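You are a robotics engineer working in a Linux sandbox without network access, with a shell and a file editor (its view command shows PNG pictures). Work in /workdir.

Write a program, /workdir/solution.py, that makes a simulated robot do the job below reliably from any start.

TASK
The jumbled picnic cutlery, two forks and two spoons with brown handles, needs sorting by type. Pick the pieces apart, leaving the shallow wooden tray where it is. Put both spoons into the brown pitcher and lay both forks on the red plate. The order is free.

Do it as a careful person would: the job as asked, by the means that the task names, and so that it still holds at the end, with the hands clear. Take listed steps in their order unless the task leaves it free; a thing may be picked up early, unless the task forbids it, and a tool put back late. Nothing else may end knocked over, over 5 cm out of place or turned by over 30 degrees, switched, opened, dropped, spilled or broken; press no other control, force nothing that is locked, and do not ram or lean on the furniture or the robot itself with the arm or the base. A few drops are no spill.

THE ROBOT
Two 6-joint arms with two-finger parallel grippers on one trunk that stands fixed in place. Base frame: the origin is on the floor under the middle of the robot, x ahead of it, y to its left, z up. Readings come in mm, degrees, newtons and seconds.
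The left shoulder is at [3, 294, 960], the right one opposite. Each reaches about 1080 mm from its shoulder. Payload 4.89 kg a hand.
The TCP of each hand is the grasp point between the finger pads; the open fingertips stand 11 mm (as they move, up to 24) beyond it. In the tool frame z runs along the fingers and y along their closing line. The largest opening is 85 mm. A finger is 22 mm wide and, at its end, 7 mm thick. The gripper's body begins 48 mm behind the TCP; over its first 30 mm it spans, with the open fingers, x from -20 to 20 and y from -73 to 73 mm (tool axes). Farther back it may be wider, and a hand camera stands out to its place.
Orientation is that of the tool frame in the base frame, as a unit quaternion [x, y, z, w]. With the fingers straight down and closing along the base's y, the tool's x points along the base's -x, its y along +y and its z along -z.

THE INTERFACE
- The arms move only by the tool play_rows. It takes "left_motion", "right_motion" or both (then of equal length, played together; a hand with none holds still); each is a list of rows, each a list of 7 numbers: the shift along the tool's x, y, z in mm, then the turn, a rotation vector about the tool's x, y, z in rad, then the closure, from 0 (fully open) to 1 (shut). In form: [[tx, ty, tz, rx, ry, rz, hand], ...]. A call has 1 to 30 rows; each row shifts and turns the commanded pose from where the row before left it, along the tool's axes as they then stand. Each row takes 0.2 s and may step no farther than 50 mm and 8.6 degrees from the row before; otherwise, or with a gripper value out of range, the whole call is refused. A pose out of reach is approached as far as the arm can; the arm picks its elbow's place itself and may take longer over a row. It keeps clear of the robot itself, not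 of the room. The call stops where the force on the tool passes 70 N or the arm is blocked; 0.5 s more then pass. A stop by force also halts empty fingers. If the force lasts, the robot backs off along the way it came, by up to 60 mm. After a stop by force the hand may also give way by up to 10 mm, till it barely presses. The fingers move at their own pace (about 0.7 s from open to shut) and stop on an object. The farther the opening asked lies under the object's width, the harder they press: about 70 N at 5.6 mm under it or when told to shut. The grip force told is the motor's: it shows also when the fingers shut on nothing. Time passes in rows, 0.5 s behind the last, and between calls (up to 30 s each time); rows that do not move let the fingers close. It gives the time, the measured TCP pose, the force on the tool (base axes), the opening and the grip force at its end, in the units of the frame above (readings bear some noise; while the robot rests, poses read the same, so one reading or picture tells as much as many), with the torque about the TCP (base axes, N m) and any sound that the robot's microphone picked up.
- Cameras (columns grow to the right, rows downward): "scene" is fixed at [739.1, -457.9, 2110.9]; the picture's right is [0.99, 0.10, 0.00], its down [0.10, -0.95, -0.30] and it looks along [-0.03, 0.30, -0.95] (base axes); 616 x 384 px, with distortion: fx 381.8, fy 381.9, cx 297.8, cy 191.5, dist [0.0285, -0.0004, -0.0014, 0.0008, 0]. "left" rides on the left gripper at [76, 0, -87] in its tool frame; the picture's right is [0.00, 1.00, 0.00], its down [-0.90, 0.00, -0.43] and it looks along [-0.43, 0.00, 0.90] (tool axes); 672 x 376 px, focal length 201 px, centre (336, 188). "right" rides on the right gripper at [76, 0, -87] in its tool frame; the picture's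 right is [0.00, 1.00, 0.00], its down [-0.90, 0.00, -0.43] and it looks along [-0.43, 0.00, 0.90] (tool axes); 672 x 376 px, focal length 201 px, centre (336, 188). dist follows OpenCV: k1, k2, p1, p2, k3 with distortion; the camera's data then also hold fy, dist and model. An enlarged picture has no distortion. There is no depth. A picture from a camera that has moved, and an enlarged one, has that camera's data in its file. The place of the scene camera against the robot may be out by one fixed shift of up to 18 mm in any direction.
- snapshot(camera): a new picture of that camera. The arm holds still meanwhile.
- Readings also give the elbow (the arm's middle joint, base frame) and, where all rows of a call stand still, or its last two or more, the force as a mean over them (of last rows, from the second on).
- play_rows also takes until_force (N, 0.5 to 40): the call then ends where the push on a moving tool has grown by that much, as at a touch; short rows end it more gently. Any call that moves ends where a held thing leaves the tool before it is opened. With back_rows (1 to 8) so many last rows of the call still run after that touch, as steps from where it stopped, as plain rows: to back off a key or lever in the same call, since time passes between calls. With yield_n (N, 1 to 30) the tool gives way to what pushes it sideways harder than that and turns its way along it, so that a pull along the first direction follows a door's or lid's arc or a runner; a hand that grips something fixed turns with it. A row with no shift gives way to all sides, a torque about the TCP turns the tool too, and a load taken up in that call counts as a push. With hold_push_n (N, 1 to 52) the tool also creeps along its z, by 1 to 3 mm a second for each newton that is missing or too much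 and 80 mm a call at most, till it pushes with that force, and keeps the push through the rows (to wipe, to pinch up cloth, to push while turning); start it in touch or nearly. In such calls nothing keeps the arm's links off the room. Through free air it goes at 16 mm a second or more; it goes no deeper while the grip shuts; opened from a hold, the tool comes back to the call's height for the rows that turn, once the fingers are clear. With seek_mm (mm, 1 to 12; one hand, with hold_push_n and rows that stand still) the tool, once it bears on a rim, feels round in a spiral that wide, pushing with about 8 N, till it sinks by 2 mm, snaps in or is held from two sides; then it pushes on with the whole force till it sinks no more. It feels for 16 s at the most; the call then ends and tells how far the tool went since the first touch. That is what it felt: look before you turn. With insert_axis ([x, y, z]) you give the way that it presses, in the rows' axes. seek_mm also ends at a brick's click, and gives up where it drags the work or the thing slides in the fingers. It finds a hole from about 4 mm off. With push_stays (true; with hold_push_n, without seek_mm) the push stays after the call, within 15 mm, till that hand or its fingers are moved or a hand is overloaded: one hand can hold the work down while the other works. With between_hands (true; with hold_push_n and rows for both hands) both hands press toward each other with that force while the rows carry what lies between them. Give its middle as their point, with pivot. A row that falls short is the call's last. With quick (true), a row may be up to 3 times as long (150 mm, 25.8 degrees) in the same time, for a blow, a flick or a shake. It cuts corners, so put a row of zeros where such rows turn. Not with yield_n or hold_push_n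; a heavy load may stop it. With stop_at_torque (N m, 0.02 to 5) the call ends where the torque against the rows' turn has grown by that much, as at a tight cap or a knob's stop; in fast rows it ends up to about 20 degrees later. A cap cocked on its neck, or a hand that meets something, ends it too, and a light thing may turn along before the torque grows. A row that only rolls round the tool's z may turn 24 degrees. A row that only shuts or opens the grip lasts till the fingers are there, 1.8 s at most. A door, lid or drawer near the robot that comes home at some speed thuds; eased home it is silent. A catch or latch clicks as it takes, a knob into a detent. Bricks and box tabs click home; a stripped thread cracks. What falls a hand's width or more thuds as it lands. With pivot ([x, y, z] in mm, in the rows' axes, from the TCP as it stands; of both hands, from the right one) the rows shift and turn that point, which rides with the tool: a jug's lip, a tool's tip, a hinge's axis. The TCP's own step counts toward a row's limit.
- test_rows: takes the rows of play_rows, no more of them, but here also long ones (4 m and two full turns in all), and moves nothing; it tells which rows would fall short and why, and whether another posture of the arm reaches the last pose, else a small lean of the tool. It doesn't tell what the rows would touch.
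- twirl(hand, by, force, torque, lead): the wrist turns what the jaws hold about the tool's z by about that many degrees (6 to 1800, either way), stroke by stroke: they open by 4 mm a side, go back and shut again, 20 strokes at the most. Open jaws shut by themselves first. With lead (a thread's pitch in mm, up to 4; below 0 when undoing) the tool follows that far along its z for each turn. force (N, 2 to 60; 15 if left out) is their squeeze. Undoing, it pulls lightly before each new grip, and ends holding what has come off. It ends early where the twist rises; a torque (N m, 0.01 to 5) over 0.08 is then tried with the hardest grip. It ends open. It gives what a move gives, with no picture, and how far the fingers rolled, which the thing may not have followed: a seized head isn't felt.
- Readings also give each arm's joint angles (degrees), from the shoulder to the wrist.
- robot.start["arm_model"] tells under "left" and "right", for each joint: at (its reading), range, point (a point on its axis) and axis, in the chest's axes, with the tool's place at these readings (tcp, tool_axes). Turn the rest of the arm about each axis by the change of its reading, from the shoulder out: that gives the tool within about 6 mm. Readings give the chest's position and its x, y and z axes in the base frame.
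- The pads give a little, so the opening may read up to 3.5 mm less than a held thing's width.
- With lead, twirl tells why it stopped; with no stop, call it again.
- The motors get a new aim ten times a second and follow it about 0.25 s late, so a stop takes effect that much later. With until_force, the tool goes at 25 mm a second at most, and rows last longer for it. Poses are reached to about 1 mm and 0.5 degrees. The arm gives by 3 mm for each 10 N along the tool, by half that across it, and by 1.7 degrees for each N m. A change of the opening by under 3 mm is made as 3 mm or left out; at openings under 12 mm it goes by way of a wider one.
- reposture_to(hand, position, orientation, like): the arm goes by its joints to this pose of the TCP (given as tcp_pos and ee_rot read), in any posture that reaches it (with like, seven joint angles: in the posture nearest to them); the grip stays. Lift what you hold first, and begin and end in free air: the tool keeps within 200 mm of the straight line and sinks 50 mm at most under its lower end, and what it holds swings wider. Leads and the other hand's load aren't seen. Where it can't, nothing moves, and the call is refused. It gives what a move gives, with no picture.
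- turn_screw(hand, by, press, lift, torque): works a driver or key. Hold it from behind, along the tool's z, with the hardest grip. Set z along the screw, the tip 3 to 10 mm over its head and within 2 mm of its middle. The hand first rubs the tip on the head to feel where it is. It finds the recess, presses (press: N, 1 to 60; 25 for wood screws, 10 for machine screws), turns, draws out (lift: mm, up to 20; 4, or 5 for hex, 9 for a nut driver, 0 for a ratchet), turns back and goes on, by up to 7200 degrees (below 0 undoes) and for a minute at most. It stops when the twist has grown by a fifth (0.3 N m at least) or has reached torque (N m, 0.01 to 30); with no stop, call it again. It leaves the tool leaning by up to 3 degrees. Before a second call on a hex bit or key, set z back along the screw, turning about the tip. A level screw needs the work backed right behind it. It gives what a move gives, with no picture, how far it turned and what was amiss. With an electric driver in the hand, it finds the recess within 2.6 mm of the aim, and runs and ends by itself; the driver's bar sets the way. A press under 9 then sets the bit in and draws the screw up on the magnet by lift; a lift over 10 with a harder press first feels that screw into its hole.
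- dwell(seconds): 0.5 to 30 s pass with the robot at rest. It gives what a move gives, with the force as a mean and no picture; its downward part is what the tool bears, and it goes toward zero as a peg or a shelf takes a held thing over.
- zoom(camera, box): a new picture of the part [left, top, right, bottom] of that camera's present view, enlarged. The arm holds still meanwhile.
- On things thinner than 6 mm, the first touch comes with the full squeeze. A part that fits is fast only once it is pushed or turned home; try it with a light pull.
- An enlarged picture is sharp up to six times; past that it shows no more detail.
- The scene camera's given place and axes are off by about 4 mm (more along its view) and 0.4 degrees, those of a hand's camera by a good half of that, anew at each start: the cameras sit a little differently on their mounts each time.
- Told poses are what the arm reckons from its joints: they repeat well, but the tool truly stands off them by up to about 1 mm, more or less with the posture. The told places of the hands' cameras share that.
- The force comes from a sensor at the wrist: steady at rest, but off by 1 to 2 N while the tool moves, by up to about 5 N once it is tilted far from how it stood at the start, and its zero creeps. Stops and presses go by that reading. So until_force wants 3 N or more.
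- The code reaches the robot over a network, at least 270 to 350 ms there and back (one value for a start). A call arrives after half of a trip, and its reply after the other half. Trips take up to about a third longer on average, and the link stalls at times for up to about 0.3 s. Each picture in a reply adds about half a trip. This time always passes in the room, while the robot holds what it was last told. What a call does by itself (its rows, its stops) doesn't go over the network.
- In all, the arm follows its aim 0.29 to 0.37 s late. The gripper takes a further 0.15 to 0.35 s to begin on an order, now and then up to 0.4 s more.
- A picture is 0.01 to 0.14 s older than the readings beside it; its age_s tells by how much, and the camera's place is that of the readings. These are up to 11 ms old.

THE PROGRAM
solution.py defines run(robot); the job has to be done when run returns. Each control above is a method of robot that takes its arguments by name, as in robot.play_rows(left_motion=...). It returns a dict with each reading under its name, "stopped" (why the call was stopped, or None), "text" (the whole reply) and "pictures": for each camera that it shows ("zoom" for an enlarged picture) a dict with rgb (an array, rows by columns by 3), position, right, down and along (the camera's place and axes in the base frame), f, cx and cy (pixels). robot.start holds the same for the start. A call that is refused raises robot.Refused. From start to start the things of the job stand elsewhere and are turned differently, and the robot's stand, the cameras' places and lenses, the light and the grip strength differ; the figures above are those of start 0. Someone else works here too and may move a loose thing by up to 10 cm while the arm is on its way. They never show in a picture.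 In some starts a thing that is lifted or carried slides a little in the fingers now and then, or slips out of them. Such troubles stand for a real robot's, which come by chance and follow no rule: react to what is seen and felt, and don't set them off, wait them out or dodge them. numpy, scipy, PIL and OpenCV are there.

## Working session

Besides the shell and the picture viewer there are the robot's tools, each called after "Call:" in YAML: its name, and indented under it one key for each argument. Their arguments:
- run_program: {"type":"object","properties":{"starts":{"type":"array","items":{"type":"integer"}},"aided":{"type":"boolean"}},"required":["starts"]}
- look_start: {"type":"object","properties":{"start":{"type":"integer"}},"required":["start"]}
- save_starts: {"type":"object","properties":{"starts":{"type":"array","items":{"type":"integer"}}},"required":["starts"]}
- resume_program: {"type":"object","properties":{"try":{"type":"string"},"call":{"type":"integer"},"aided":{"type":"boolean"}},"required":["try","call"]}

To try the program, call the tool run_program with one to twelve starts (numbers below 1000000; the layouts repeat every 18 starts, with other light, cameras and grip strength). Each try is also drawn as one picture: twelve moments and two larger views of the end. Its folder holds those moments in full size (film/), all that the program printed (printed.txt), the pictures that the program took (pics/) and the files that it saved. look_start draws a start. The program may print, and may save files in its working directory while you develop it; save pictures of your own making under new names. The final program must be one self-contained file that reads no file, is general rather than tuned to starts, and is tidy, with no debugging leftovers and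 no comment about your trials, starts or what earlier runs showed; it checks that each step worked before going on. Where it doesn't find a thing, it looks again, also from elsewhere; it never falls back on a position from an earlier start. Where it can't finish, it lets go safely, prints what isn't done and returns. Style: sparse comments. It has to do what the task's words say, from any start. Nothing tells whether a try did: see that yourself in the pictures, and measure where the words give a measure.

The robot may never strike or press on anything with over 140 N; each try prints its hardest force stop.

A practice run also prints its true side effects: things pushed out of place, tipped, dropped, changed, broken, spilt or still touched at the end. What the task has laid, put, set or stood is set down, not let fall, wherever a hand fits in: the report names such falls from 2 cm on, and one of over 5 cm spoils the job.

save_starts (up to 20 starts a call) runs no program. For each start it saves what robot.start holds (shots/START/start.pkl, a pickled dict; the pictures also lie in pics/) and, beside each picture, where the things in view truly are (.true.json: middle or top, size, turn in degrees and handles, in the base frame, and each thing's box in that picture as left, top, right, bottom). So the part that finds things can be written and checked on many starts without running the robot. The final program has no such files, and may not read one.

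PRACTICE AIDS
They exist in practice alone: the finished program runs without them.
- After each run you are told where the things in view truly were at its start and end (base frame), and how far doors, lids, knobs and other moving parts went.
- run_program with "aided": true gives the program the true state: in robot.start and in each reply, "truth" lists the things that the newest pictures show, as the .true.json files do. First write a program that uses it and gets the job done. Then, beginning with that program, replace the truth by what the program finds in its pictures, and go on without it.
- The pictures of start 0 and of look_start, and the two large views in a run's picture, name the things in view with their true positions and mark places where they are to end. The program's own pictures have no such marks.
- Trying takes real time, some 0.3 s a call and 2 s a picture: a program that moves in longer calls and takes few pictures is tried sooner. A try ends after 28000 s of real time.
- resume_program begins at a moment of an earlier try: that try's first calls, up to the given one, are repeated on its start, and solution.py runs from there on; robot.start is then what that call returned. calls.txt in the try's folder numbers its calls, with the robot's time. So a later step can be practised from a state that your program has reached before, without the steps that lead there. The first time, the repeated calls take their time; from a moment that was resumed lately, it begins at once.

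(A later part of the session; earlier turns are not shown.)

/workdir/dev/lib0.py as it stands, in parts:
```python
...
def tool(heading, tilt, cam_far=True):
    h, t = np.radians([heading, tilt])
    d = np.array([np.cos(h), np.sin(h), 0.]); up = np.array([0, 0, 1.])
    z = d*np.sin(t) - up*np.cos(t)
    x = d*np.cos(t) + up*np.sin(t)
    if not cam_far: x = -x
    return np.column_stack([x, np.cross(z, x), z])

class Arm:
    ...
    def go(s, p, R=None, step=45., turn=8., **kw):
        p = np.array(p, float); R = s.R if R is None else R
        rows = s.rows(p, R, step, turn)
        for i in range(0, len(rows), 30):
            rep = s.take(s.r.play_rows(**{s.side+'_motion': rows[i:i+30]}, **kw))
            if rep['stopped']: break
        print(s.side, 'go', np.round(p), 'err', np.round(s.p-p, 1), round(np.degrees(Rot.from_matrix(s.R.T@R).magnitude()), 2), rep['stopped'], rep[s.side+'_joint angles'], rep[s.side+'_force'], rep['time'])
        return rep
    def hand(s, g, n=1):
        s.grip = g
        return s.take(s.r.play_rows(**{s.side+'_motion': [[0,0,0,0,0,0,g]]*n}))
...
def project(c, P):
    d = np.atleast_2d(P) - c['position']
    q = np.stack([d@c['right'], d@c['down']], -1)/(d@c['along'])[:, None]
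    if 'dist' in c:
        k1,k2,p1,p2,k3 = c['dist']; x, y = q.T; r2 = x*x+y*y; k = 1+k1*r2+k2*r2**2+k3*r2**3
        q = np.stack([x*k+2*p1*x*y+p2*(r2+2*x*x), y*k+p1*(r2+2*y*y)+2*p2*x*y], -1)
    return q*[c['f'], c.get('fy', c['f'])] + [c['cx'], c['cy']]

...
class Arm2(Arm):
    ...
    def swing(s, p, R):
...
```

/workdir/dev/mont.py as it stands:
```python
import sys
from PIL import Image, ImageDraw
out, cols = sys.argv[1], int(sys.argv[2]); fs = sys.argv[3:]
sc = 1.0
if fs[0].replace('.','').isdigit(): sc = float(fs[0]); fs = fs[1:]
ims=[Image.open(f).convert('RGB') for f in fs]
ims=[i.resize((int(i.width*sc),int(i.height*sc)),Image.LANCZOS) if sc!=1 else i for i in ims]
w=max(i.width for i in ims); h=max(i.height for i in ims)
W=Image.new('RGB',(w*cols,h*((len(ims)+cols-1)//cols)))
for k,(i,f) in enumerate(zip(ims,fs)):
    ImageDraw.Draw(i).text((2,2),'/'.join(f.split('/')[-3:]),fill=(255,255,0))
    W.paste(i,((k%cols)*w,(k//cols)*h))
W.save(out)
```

View /workdir/pics/a.png

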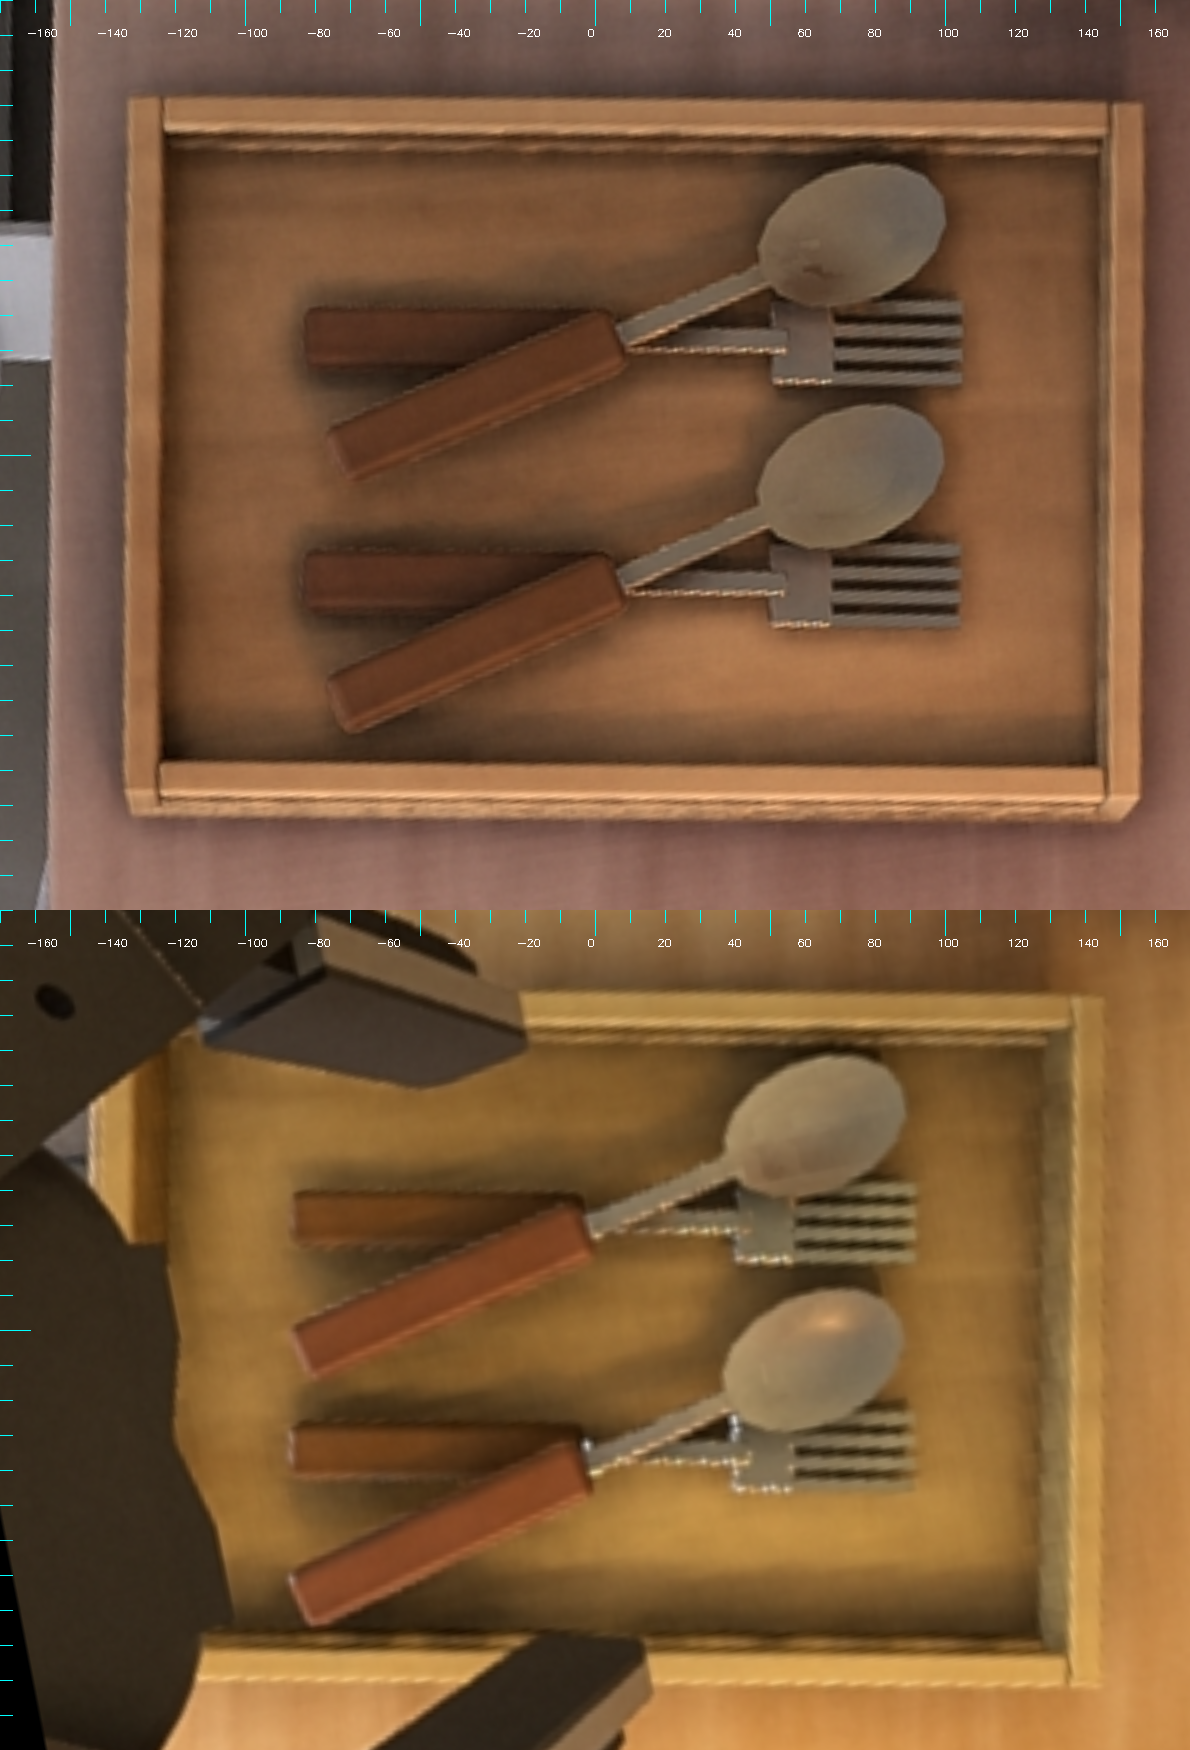

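```bash
cd /workdir; cat dev/lib0.py > solution.py; cat >> solution.py <<'EOF'

UP = np.array([0, 0, 1.])
def tr(robot, name):
    return [t for t in robot.snapshot(camera='scene')['truth'] if name in t['name']]
def axis(t):
    y, p = np.radians([t['yaw'], t['tilt']])
    return np.array([np.cos(y)*np.cos(p), np.sin(y)*np.cos(p), -np.sin(p)])
def pick(A, t, s, below, tilt):
    R = tool(t['yaw'], tilt)
    corner = np.array(t['centre']) + s*axis(t) - below*UP
    p = corner - R @ [-11, 0, 23.5]
    A.swing(p+100*UP, R)
    A.r.snapshot(camera=A.side)
    A.grip = .65
    A.go(p+20*UP, R)
    print('width', A.rep[A.side+'_width'])
    A.r.snapshot(camera=A.side)
    A.go(p, R, step=5, until_force=4)
    A.hand(1)
    print('width', A.rep[A.side+'_width'], A.rep[A.side+'_force'], A.rep[A.side+'_grip_force'])
    A.r.snapshot(camera=A.side)
    tip = A.R.T @ (np.array(t['centre'])+95*axis(t)-A.p)
    A.go(A.p+70*UP, step=20)
    A.r.snapshot(camera=A.side)
    print('width', A.rep[A.side+'_width'], tip)
    return tip, R

def run(robot):
    things = robot.start['truth']
    sp = sorted([t for t in things if t['name']=='spoon'], key=lambda t: -t['centre'][1])
    L = Arm2(robot, 'left'); Rr = Arm2(robot, 'right')
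    L.swing([600, 150, 1200], tool(10, 30))
    for t, side in zip(sp, (22, -22)):
        tip, R = pick(L, t, -68, 9, 45)
        pit = tr(robot, 'pitcher')[0]
        y = np.radians(pit['yaw']); pc = np.array(pit['centre'])-32*np.array([np.cos(y), np.sin(y), 0]); pc[2] = pit['foot_top_z'][1]
        h = np.degrees(np.arctan2(pc[1]-420, pc[0]-60))+7
        R2 = tool(h, 45, False)
        lat = np.array([-np.sin(np.radians(h)), np.cos(np.radians(h)), 0])
        p = pc + side*lat + 25*UP - R2 @ tip
        L.go([L.p[0]-40, L.p[1], 1200])
        L.swing([L.p[0], L.p[1]+40, p[2]], R2)
        robot.snapshot(camera='left')
        L.go(p, R2)
        robot.snapshot(camera='left'); print([a for a in tr(robot, 'spoon')], L.p + L.R@tip)
        L.go(p-170*UP, R2, step=25)
        L.go(p-225*UP, R2, step=5, until_force=3)
        print('tip', L.p + L.R@tip - pc, 'tcp', L.p-pc)
        robot.snapshot(camera='left'); print(tr(robot, 'spoon'))
        L.hand(.6, 3)
        print(tr(robot, 'spoon'))
        L.go(L.p - 25*R2[:, 2] + 40*UP, step=10)
        L.grip = 0
        L.go(L.p + 100*UP - 100*R2[:, 2])
        print(tr(robot, 'spoon'))
        L.swing([650, 100, 1200], tool(10, 35))
    L.go([550, 300, 1250])
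    Rr.swing([600, -200, 1200], tool(-10, 30))
    for t, side in zip(sorted(tr(robot, 'fork'), key=lambda t: t['centre'][1]), (-20, 20)):
        tip, R = pick(Rr, t, -25, 4, 25)
        pl = np.array(tr(robot, 'plate')[0]['centre'])
        R2 = tool(-20, 25)
        mid = pl + side*np.array([np.sin(np.radians(20)), np.cos(np.radians(20)), 0])
        p = mid + 95*np.array([np.cos(np.radians(20)), -np.sin(np.radians(20)), 0]) - R2 @ tip
        Rr.go(p+70*UP, R2)
        robot.snapshot(camera='right')
        Rr.go(p+25*UP, R2)
        Rr.go(p-10*UP, R2, step=4, until_force=3)
        print(tr(robot, 'fork'), pl)
        Rr.hand(.65, 2)
        Rr.go(Rr.p+30*UP, step=15)
        Rr.grip = 0
        Rr.go(Rr.p+80*UP)
        robot.snapshot(camera='right')
        print(tr(robot, 'fork'))
    Rr.go([600, -250, 1200])
EOF
```

```text
(no output)
```

Call:
run_program:
  starts: [4]
  aided: true

```text
start 4: the program ran to its end; ended at 145 s after 97 calls; force stops 0; side effects: none; picture: runs/004_start4/film.png
truly, at the start (base frame, mm): spoon middle [764.0, 35.0, 910.0], turned 23.0 degrees; brown pitcher middle [950.0, 199.0, 977.0], turned -41.0 degrees; spoon middle [763.0, -34.0, 910.0], turned 24.0 degrees; fork middle [764.0, 37.0, 899.0], turned -1.0 degrees; enamel plate middle [766.0, -298.0, 895.0], turned 11.0 degrees; fork middle [762.0, -33.0, 899.0], turned -1.0 degrees
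truly, at the end (base frame, mm): spoon middle [942.0, 229.0, 961.0], turned 11.0 degrees; brown pitcher middle [966.0, 206.0, 977.0], turned -48.0 degrees; spoon middle [901.0, 198.0, 983.0], turned -9.0 degrees; fork middle [772.0, -280.0, 905.0], turned -20.0 degrees; enamel plate middle [766.0, -298.0, 895.0], turned 11.0 degrees; fork middle [760.0, -318.0, 905.0], turned -20.0 degrees; front left burner knob middle [586.0, -463.0, 897.0], turned to 0.0 degrees (shut 0.0, open 160.0); back left burner knob middle [585.0, -543.0, 897.0], turned to 0.0 degrees (shut 0.0, open 160.0); fruit tray middle [763.0, 2.0, 899.0], turned -1.0 degrees
truly, parts that move: pan cabinet drawer slides from 0 (shut) to 395 (open) mm: 0 at the start, 0 to 0 on the way, 0 at the end; linen cabinet top drawer slides from 0 (shut) to 395 (open) mm: 0 at the start, 0 to 0 on the way, 0 at the end; front left burner knob turns from 0 (shut) to 160 (open) degrees: 0 at the start, 0 to 0 on the way, 0 at the end; back left burner knob turns from 0 (shut) to 160 (open) degrees: 0 at the start, 0 to 0 on the way, 0 at the end
6. -309. 1038.] err [-0.6  0.9  0.2] 0.44 None [1.2, 17.5, 0.0, 94.6, 135.5, 98.7, -160.8] [0.3, 2.3, -1.2] 116.2
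[{'name': 'fork', 'centre': [764.0, 37.0, 899.0], 'size': [190.0, 24.0, 11.0], 'yaw': -1.0, 'tilt': 0, 'foot_top_z': [894.0, 905.0]}, {'name': 'fork', 'centre': [760.0, -318.0, 905.0], 'size': [190.0, 24.0, 11.0], 'yaw': -20.0, 'tilt': 3, 'foot_top_z': [899.0, 912.0]}]
target q [  28.   37.   68.  127.  102. -153.]
right swing [ 739.   37. 1021.] err [ 1.1 -0.  -0.4] 0.28 None [28.1, 36.7, 0.0, 68.0, 127.0, 102.2, -153.0] 119.6
right go [739.  37. 941.] err [-0.5 -0.   0.3] 0.27 None [28.0, 40.2, 0.0, 74.2, 136.9, 101.7, -153.5] [0.3, 2.1, -1.0] 122.1
width 30.0
right go [739.  37. 921.] err [-0.4 -0.  -0.2] 0.43 None [28.2, 41.6, 0.0, 74.8, 138.2, 102.2, -153.0] [0.3, 2.0, -1.4] 124.5
width 18.0 [0.4, 2.1, -1.3] 58.6
right go [739.  37. 991.] err [-0.3  0.2 -0.5] 0.0 None [28.1, 37.9, 0.0, 70.2, 129.9, 102.1, -153.1] [0.5, 1.9, -2.0] 128.4
width 18.0 [99.56317239 -1.25413311 69.84922258]
right go [ 749. -272.  986.] err [ 1.9  0.4 -0.5] 0.34 None [4.6, 23.4, 0.0, 94.5, 140.9, 99.7, -157.5] [0.3, 2.0, -1.2] 132.4
right go [ 749. -272.  941.] err [-0.3 -0.6 -0.4] 0.21 None [4.6, 26.3, 0.0, 97.8, 147.2, 100.1, -157.6] [0.4, 2.3, -1.4] 134.8
right go [ 749. -272.  906.] err [-0.1 -0.4 20.6] 0.1 stopped in row 6 (right hand): the force on the tool changed by as much as was asked; the commanded pose now lies on the row's line, as far along as the tool got [4.6, 27.5, 0.0, 98.4, 148.8, 100.0, -157.6] [0.5, 1.6, 0.0] 136.7
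[{'name': 'fork', 'centre': [772.0, -280.0, 905.0], 'size': [190.0, 24.0, 11.0], 'yaw': -20.0, 'tilt': 0, 'foot_top_z': [900.0, 911.0]}, {'name': 'fork', 'centre': [760.0, -318.0, 905.0], 'size': [190.0, 24.0, 11.0], 'yaw': -20.0, 'tilt': 2, 'foot_top_z': [899.0, 911.0]}] [ 766. -298.  895.]
right go [ 749. -272.  957.] err [-0.4  0.8  0.3] 0.0 None [4.7, 25.1, 0.0, 96.8, 144.9, 100.0, -157.5] [0.9, 1.8, -1.0] 140.2
right go [ 748. -272. 1037.] err [ 0.1 -0.4 -0.2] 0.14 None [4.7, 20.3, 0.0, 90.9, 134.3, 100.1, -157.5] [0.7, 2.2, -1.3] 142.1
[{'name': 'fork', 'centre': [772.0, -280.0, 905.0], 'size': [190.0, 24.0, 11.0], 'yaw': -20.0, 'tilt': 3, 'foot_top_z': [899.0, 912.0]}, {'name': 'fork', 'centre': [760.0, -318.0, 905.0], 'size': [190.0, 24.0, 11.0], 'yaw': -20.0, 'tilt': 2, 'foot_top_z': [899.0, 911.0]}]
right go [ 600. -250. 1200.] err [1.1 0.  0.1] 0.11 None [8.8, -2.0, 0.0, 92.5, 113.1, 101.7, -153.7] [1.0, 2.0, -1.5] 144.9
```

```bash
cd /workdir; sed -e "s/'size': \[[^]]*\], //g; s/'name': //g; s/'//g; s/stopped in row \([0-9]*\).*tool got/STOP\1/" runs/004_start4/printed.txt | head -48 | cut -c1-260; ls runs/004_start4/pics/*left.png | tr '\n' ' '; python3 dev/mont.py pics/a.png 3 0.66 $(ls runs/004_start4/pics/*left.png | tail -n +2)
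```

```text
target q [  19.    2.   91.  120.  104. -154.]
left swing [ 600.  150. 1200.] err [ 0.1  0.8 -0.4] 0.07 None [19.4, 1.7, 0.0, 91.3, 119.7, 104.1, -154.0] 6.0
target q [  34.   32.   84.  144.  126. -133.]
left swing [ 693.    5. 1030.] err [-0.4 -0.7 -0.4] 0.32 None [34.0, 31.6, 0.0, 83.8, 143.5, 126.3, -132.3] 8.2
left go [693.   5. 950.] err [0.3 0.3 0.7] 0.4 None [33.9, 36.9, 0.0, 88.4, 154.5, 126.3, -132.8] [0.8, -0.1, -0.9] 10.6
width 30.4
left go [693.   5. 930.] err [ 0.6  0.4 -0.7] 0.24 None [33.9, 38.7, 0.0, 88.9, 156.1, 126.4, -132.8] [1.1, 0.5, -1.4] 12.9
width 18.0 [0.9, 0.0, -0.6] 58.8
left go [694.   6. 999.] err [-0.7 -0.2  0.6] 0.0 None [33.8, 33.3, 0.0, 85.8, 147.3, 125.9, -132.6] [0.9, 0.4, -2.0] 16.8
width 18.0 [ 1.03631274e+02 -4.15631213e-02  1.38136524e+02]
left go [ 653.    5. 1200.] err [-0.9 -1.  -0.1] 0.19 None [36.0, 21.5, 0.0, 72.5, 120.9, 126.8, -130.3] [0.8, 0.2, -2.0] 19.5
target q [ 26.  10.  82. 135. 104.  15.]
left swing [ 652.   44. 1266.] err [-0.2 -0.2 -0.3] 0.69 None [26.5, 9.8, 0.0, 82.0, 135.1, 104.7, 14.4] 24.6
left go [ 904.  244. 1266.] err [-0.5  1.  -1.5] 0.43 None [2.0, 30.8, 0.0, 53.3, 128.9, 87.3, -2.5] [0.7, 0.0, -2.1] 27.7
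[{spoon, centre: [921.0, 243.0, 1188.0], yaw: -12.0, tilt: 93, foot_top_z: [1092.0, 1283.0]}, {spoon, centre: [763.0, -34.0, 910.0], yaw: 24.0, tilt: 4, foot_top_z: [898.0, 922.0]}] [ 927.22127385  242.31588692 1093.49254295]
left go [ 904.  244. 1096.] err [-0.1  0.   0.7] 0.34 None [1.9, 33.4, 0.0, 74.0, 152.1, 86.8, -2.9] [0.5, -0.2, -1.5] 30.9
left go [ 904.  244. 1041.] err [-0.3 -0.4 22.9] 0.32 STOP9 [2.0, 34.9, 0.0, 76.7, 156.5, 87.2, -3.1] [0.5, -0.7, -1.5] 33.5
tip [   2.06714099   22.08223753 -177.05542397] tcp [-22.24929343  24.10611107  -6.1       ]
[{spoon, centre: [922.0, 242.0, 987.0], yaw: -3.0, tilt: 93, foot_top_z: [892.0, 1082.0]}, {spoon, centre: [763.0, -34.0, 910.0], yaw: 24.0, tilt: 4, foot_top_z: [898.0, 922.0]}]
[{spoon, centre: [923.0, 218.0, 961.0], yaw: 17.0, tilt: 132, foot_top_z: [886.0, 1036.0]}, {spoon, centre: [763.0, -34.0, 910.0], yaw: 24.0, tilt: 4, foot_top_z: [898.0, 922.0]}]
left go [ 886.  246. 1122.] err [-0.8 -0.1 -0.2] 0.0 None [1.9, 29.9, 0.0, 75.9, 150.7, 87.1, -3.1] [0.7, -0.6, -1.9] 39.0
left go [ 815.  253. 1292.] err [-0.1  0.5 -0.8] 0.27 None [1.4, 17.2, 0.0, 69.2, 131.5, 86.7, -3.4] [1.0, -0.5, -1.6] 40.9
[{spoon, centre: [923.0, 218.0, 961.0], yaw: 17.0, tilt: 132, foot_top_z: [886.0, 1036.0]}, {spoon, centre: [763.0, -34.0, 910.0], yaw: 24.0, tilt: 4, foot_top_z: [898.0, 922.0]}]
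target q [  24.   10.   84.  125.  109. -151.]
left swing [ 650.  100. 1200.] err [-0.2 -0.4  0.3] 0.23 None [23.6, 10.3, 0.0, 84.0, 124.4, 108.4, -151.4] 46.7
target q [  39.   38.   73.  135.  129. -126.]
left swing [ 693.  -65. 1030.] err [ 0.  -0.3  0.7] 0.12 None [38.8, 37.9, 0.0, 72.3, 134.7, 129.1, -125.9] 48.8
left go [693. -65. 950.] err [ 0.7 -0.4  0.2] 0.08 None [38.7, 42.6, 0.0, 76.9, 144.0, 128.8, -126.0] [0.5, 0.1, -0.5] 51.2
width 29.6
left go [693. -65. 930.] err [0.1 0.2 0.1] 0.08 None [38.7, 43.9, 0.0, 77.8, 146.3, 128.8, -126.0] [0.6, 0.0, -1.0] 53.5
width 18.0 [0.6, 0.0, -1.0] 59.0
left go [ 693.  -65. 1000.] err [0.3 0.  0.2] 0.11 None [38.7, 39.3, 0.0, 74.5, 138.3, 128.8, -126.0] [1.2, 0.1, -1.9] 57.4
width 18.0 [1.02318158e+02 2.02711334e-02 1.40011285e+02]
left go [ 653.  -65. 1200.] err [ 2.290e+01 -1.000e-01 -1.165e+02] 0.0 None [39.6, 33.9, 0.0, 70.6, 128.4, 129.2, -125.0] [1.0, 0.0, -1.3] 59.8
target q [ 31.  19.  70. 131. 108.  18.]
left swing [ 676.  -25. 1266.] err [   0.2  -39.  -177.6] 154.16 None [39.4, 33.4, 0.0, 70.8, 128.8, 128.7, -120.7] 60.9
left go [ 897.  201. 1266.] err [-0.8  0.9 -0.2] 0.37 None [5.5, 31.5, 0.0, 51.9, 128.3, 89.3, -0.2] [0.3, -1.2, -1.9] 66.3
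[{spoon, centre: [946.0, 232.0, 961.0], yaw: 8.0, tilt: 132, foot_top_z: [886.0, 1036.0]}, {spoon, centre: [914.0, 200.0, 1189.0], yaw: -12.0, tilt: 92, foot_top_z: [1094.0, 1285.0]}] [ 922.23599942  198.10974469 1094.7920813 ]
left go [ 897.  201. 1096.] err [ 0.7  0.1 -0.3] 0.5 None [5.8, 34.2, 0.0, 73.0, 152.4, 90.2, -0.1] [0.5, -0.4, -0.9] 69.5
left go [ 897.  201. 1041.] err [ 0.9  0.1 37.8] 0.5 STOP6 [5.8, 35.0, 0.0, 74.3, 154.4, 90.2, -0.1] [1.0, -0.8, -1.8] 71.4
tip [  -0.72802639  -20.96604775 -162.05209211] tcp [-27.94929343 -18.99388893   9.2       ]
[{spoon, centre: [946.0, 232.0, 961.0], yaw: 8.0, tilt: 132, foot_top_z: [886.0, 1036.0]}, {spoon, centre: [916.0, 199.0, 1003.0], yaw: 0.0, tilt: 92, foot_top_z: [907.0, 1098.0]}]
[{spoon, centre: [942.0, 229.0, 961.0], yaw: 11.0, tilt: 132, foot_top_z: [886.0, 1036.0]}, {spoon, centre: [901.0, 198.0, 983.0], yaw: -9.0, tilt: 99, foot_top_z: [888.0, 1078.0]}]
left go [ 881.  203. 1138.] err [-0.4 -0.8 -0.5] 0.16 None [5.8, 30.3, 0.0, 73.0, 148.4, 90.2, -0.1] [0.2, -0.5, -2.0] 76.9
left go [ 810.  210. 1308.] err [ 0.   0.4 -0. ] 0.54 None [5.6, 18.6, 0.0, 64.6, 128.2, 89.8, 0.1] [0.6, -0.8, -1.8] 78.8
[{spoon, centre: [942.0, 229.0, 961.0], yaw: 11.0, tilt: 132, foot_top_z: [886.0, 1036.0]}, {spoon, centre: [901.0, 198.0, 983.0], yaw: -9.0, tilt: 99, foot_top_z: [888.0, 1078.0]}]
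target q [  24.   10.   84.  125.  109. -151.]
left swing [ 650.  100. 1200.] err [ 0.4  1.6 -0.7] 0.58 None [23.5, 10.1, 0.0, 84.7, 125.5, 108.7, -151.9] 84.6
runs/004_start4/pics/000_left.png runs/004_start4/pics/004_left.png runs/004_start4/pics/006_left.png runs/004_start4/pics/010_left.png runs/004_start4/pics/012_left.png runs/004_start4/pics/017_left.png runs/004_start4/pics/019_left.png runs/004_start4/pics/024_left.png runs/004_start4/pics/034_left.png runs/004_start4/pics/036_left.png runs/004_start4/pics/040_left.png runs/004_start4/pics/042_left.png runs/004_start4/pics/046_left.png runs/004_start4/pics/049_left.png runs/004_start4/pics/053_left.png 
```

View /workdir/pics/a.png

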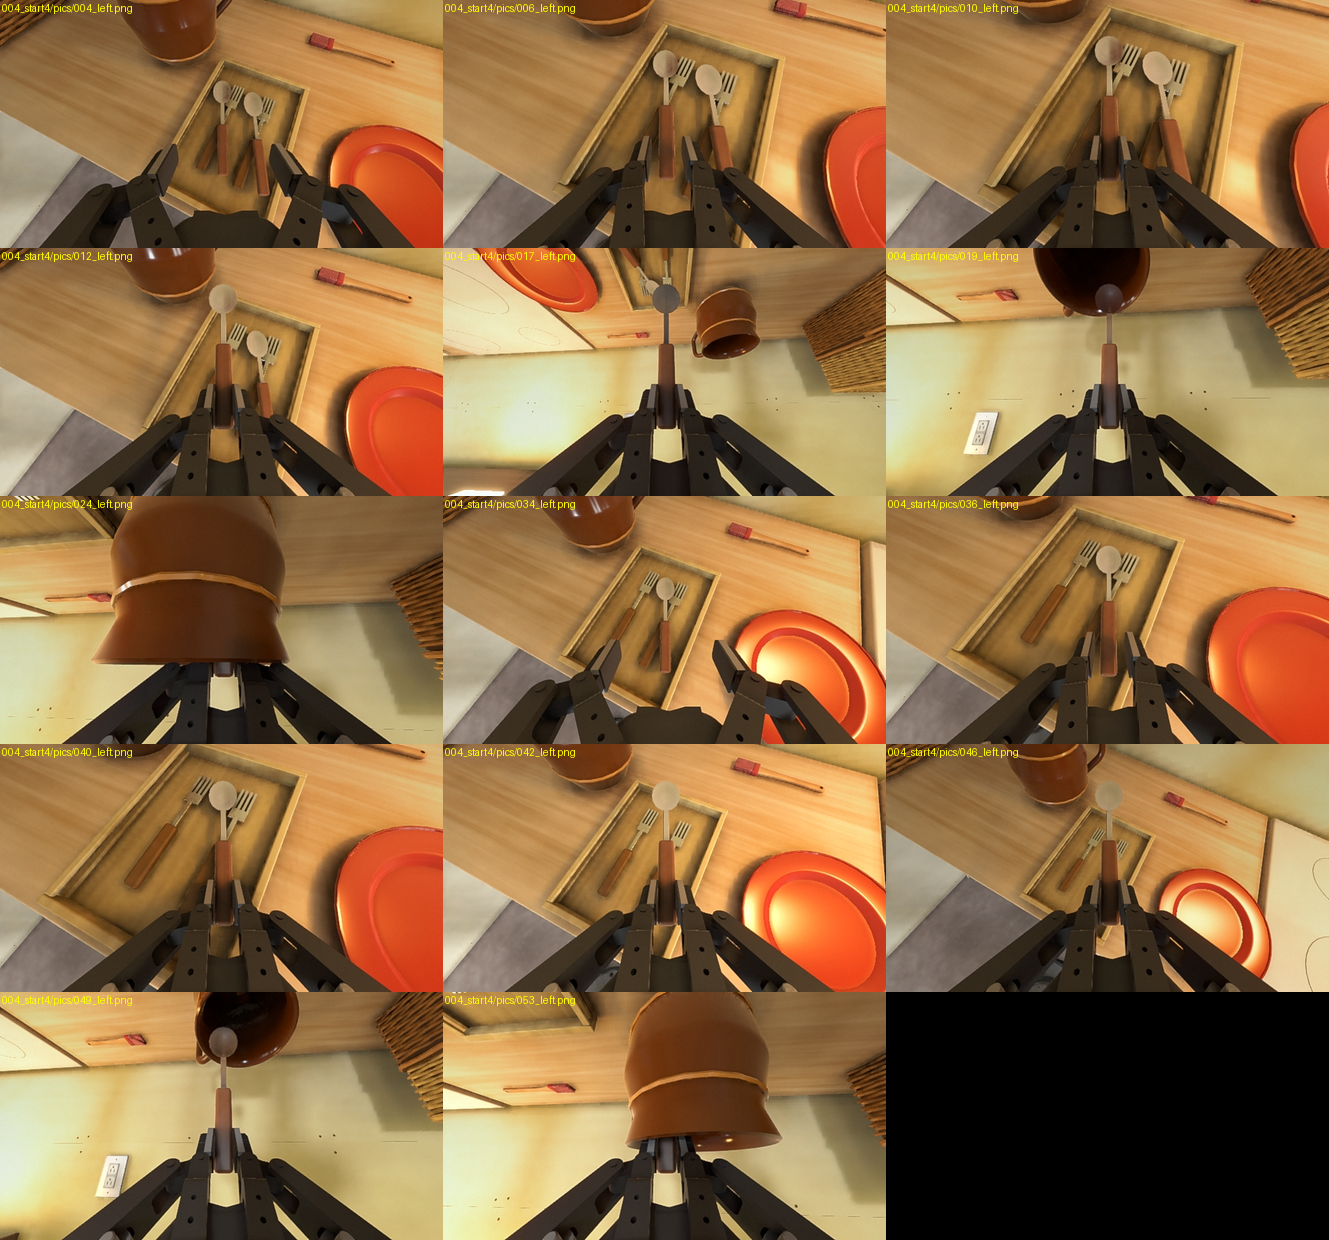

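```bash
cd /workdir; cat dev/lib0.py > solution.py; cat >> solution.py <<'EOF'

UP = np.array([0, 0, 1.])
LOG = []; TR = {}
import builtins
def print(*a): pass
say = builtins.print
def rec(tag, rep, arm=None):
    for n, c in rep['pictures'].items():
        LOG.append(dict(tag=tag, cam=c, truth=rep.get('truth'), p=None if arm is None else arm.p, R=None if arm is None else arm.R, width=None if arm is None else arm.rep[arm.side+'_width']))
        return c
def snap(A, tag): return rec(tag, A.r.snapshot(camera=A.side), A)
def camof(A):
    return dict(position=A.p+A.R@[76,0,-87], right=A.R@[0,1,0], down=A.R@[-.903,0,-.43], along=A.R@[-.43,0,.903], f=201, cx=336, cy=188)
def zoom(robot, name, c, P, half, tag, A=None):
    pts = np.array(P)+half*np.array([[1,0,0],[-1,0,0],[0,1,0],[0,-1,0]])
    uv = project(c, pts); w, h = (616,384) if name=='scene' else (672,376)
    lo = np.clip(uv.min(0), 0, [w-20,h-20]); hi = np.clip(uv.max(0), 20, [w,h])
    return rec(tag, robot.zoom(camera=name, box=[int(lo[0]),int(lo[1]),int(hi[0]),int(hi[1])]), A)
def tr(robot, name, tag='scene'):
    rep = robot.snapshot(camera='scene'); rec(tag, rep)
    say(round(rep['time']) if 'time' in rep else '', tag, [(t['name'][-5:], *map(int, t['centre']), int(t['yaw']), t['tilt']) for t in rep['truth']])
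    return [t for t in rep['truth'] if name in t['name']]
def axis(t):
    y, p = np.radians([t['yaw'], t['tilt']])
    return np.array([np.cos(y)*np.cos(p), np.sin(y)*np.cos(p), -np.sin(p)])
def pick(A, t, s, below, tilt):
    R = tool(t['yaw'], tilt); c = np.array(t['centre'])
    corner = c + s*axis(t) - below*UP
    p = corner - R @ [-11, 0, 23.5]
    A.grip = 0
    A.swing(p+100*UP+50*R[:, 1]*(-1 if A.side=='left' else 1), R)
    zoom(A.r, A.side, camof(A), c, 115, 'A_'+t['name'], A)
    A.grip = .65
    A.go(p+25*UP, R)
    zoom(A.r, A.side, camof(A), c, 110, 'C_'+t['name'], A)
    A.go(p, R, step=3, until_force=4)
    A.hand(1)
    tip = A.R.T @ (c+95*axis(t)-A.p)
    A.go(A.p+70*UP, step=20)
    held(A, 'held_'+t['name'])
    return tip, R
def held(A, tag):
    rep = A.r.zoom(camera=A.side, box=[226, 30, 446, 260]); rec(tag, rep, A)
    for t in rep['truth']:
        q = A.R.T@(np.array(t['centre'])-A.p)
        if np.linalg.norm(q) < 110 and t['name'] in ('spoon', 'fork'): say('   ', tag, t['name'], np.round(q, 1), t['tilt'], 'w', A.rep[A.side+'_width'])

def run(robot):
    try: work(robot)
    finally: pickle.dump(LOG, open('log.pkl', 'wb'))

def work(robot):
    things = robot.start['truth']
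    sp = sorted([t for t in things if t['name']=='spoon'], key=lambda t: -t['centre'][1])
    mid = np.mean([t['centre'] for t in sp], 0)
    L = Arm2(robot, 'left'); Rr = Arm2(robot, 'right')
    L.swing([650, 200, 1330], tool(-10, 28, False)); Rr.swing([650, -200, 1330], tool(10, 28, False))
    for A in (L, Rr):
        c = snap(A, 'over_'+A.side); zoom(robot, A.side, c, mid, 170, 'overz_'+A.side, A)
    Rr.swing([450, -480, 1300], tool(0, 20, False))
    zoom(robot, 'scene', robot.start['pictures']['scene'], mid, 190, 'scenez')
    for t, (fw, side) in zip(sp, ((0, 15), (5, -33))):
        tip, R = pick(L, t, -68, 9, 45)
        if L.rep['left_width'] < 10: say('LOST'); tr(robot, ''); return
        pit = tr(robot, 'pitcher', 'lifted')[0]
        y = np.radians(pit['yaw']); pc = np.array(pit['centre'])-32*np.array([np.cos(y), np.sin(y), 0]); pc[2] = pit['foot_top_z'][1]
        h = np.degrees(np.arctan2(pc[1]-420, pc[0]-60))+7
        R2 = tool(h, 46, False)
        fwd = np.array([np.cos(np.radians(h)), np.sin(np.radians(h)), 0]); lat = np.cross(UP, fwd)
        p = pc + side*lat + fw*fwd + 25*UP - R2 @ tip
        L.go([L.p[0], L.p[1]+30, 1110])
        L.swing(p-150*fwd, R2)
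        snap(L, 'stage'); held(L, 'held2_spoon')
        L.go(p, R2)
        snap(L, 'above'); held(L, 'held3_spoon')
        pit2 = tr(robot, 'pitcher', 'above')
        if L.rep['left_width'] < 10: say('LOST'); return
        if pit2 and np.linalg.norm(np.array(pit2[0]['centre'])-pit['centre']) > 5: say('PITCHER MOVED'); return
        L.go(p-170*UP, R2, step=8, until_force=3)
        L.go(p-225*UP, R2, step=2.5, until_force=3)
        say('tip', np.round(L.p + L.R@tip - pc), 'tcp', np.round(L.p-pc), L.rep['left_force'], L.rep['left_torque'])
        tr(robot, 'spoon', 'down')
        L.hand(.68, 3)
        L.go(L.p - 25*R2[:, 2] + 40*UP, step=10)
        L.grip = 0
        L.go(L.p + 100*UP - 100*R2[:, 2])
        tr(robot, 'spoon', 'released')
        L.swing(pc+[-20, 0, 110], tool(h+15, 42))
        zoom(robot, 'left', camof(L), pc, 90, 'inside', L)
        zoom(robot, 'scene', robot.start['pictures']['scene'], pc, 100, 'scene_inside')
        L.go([680, 100, 1170], tool(10, 40))
    L.swing([450, 480, 1300], tool(0, 20, False))
    Rr.swing([620, -250, 1200], tool(-15, 30))
    for t, side in zip(sorted(tr(robot, 'fork'), key=lambda t: t['centre'][1]), (-20, 20)):
        tip, R = pick(Rr, t, -28, 4.5, 25)
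        if Rr.rep['right_width'] < 10: say('LOST'); tr(robot, ''); return
        pl = np.array(tr(robot, 'plate', 'lifted')[0]['centre'])
        R2 = tool(-20, 25)
        m = pl + side*np.array([np.sin(np.radians(20)), np.cos(np.radians(20)), 0])
        p = m + 95*np.array([np.cos(np.radians(20)), -np.sin(np.radians(20)), 0]) - R2 @ tip
        Rr.go(p+70*UP, R2)
        snap(Rr, 'plate'); held(Rr, 'held2_fork')
        pl2 = tr(robot, 'plate', 'above')
        if Rr.rep['right_width'] < 10: say('LOST'); return
        if pl2 and np.linalg.norm(np.array(pl2[0]['centre'])-pl) > 5: say('PLATE MOVED'); return
        Rr.go(p+25*UP, R2)
        Rr.go(p-10*UP, R2, step=2.5, until_force=3)
        Rr.hand(.65, 2)
        Rr.go(Rr.p+30*UP, step=15)
        Rr.grip = 0
        Rr.go(Rr.p+130*UP-[40,0,0])
        zoom(robot, 'right', camof(Rr), pl, 140, 'laid', Rr)
    Rr.swing([450, -480, 1300], tool(0, 20, False))
    zoom(robot, 'scene', robot.start['pictures']['scene'], pl, 190, 'scene_plate')
    tr(robot, '', 'end')
EOF
```

```text
(no output)
```

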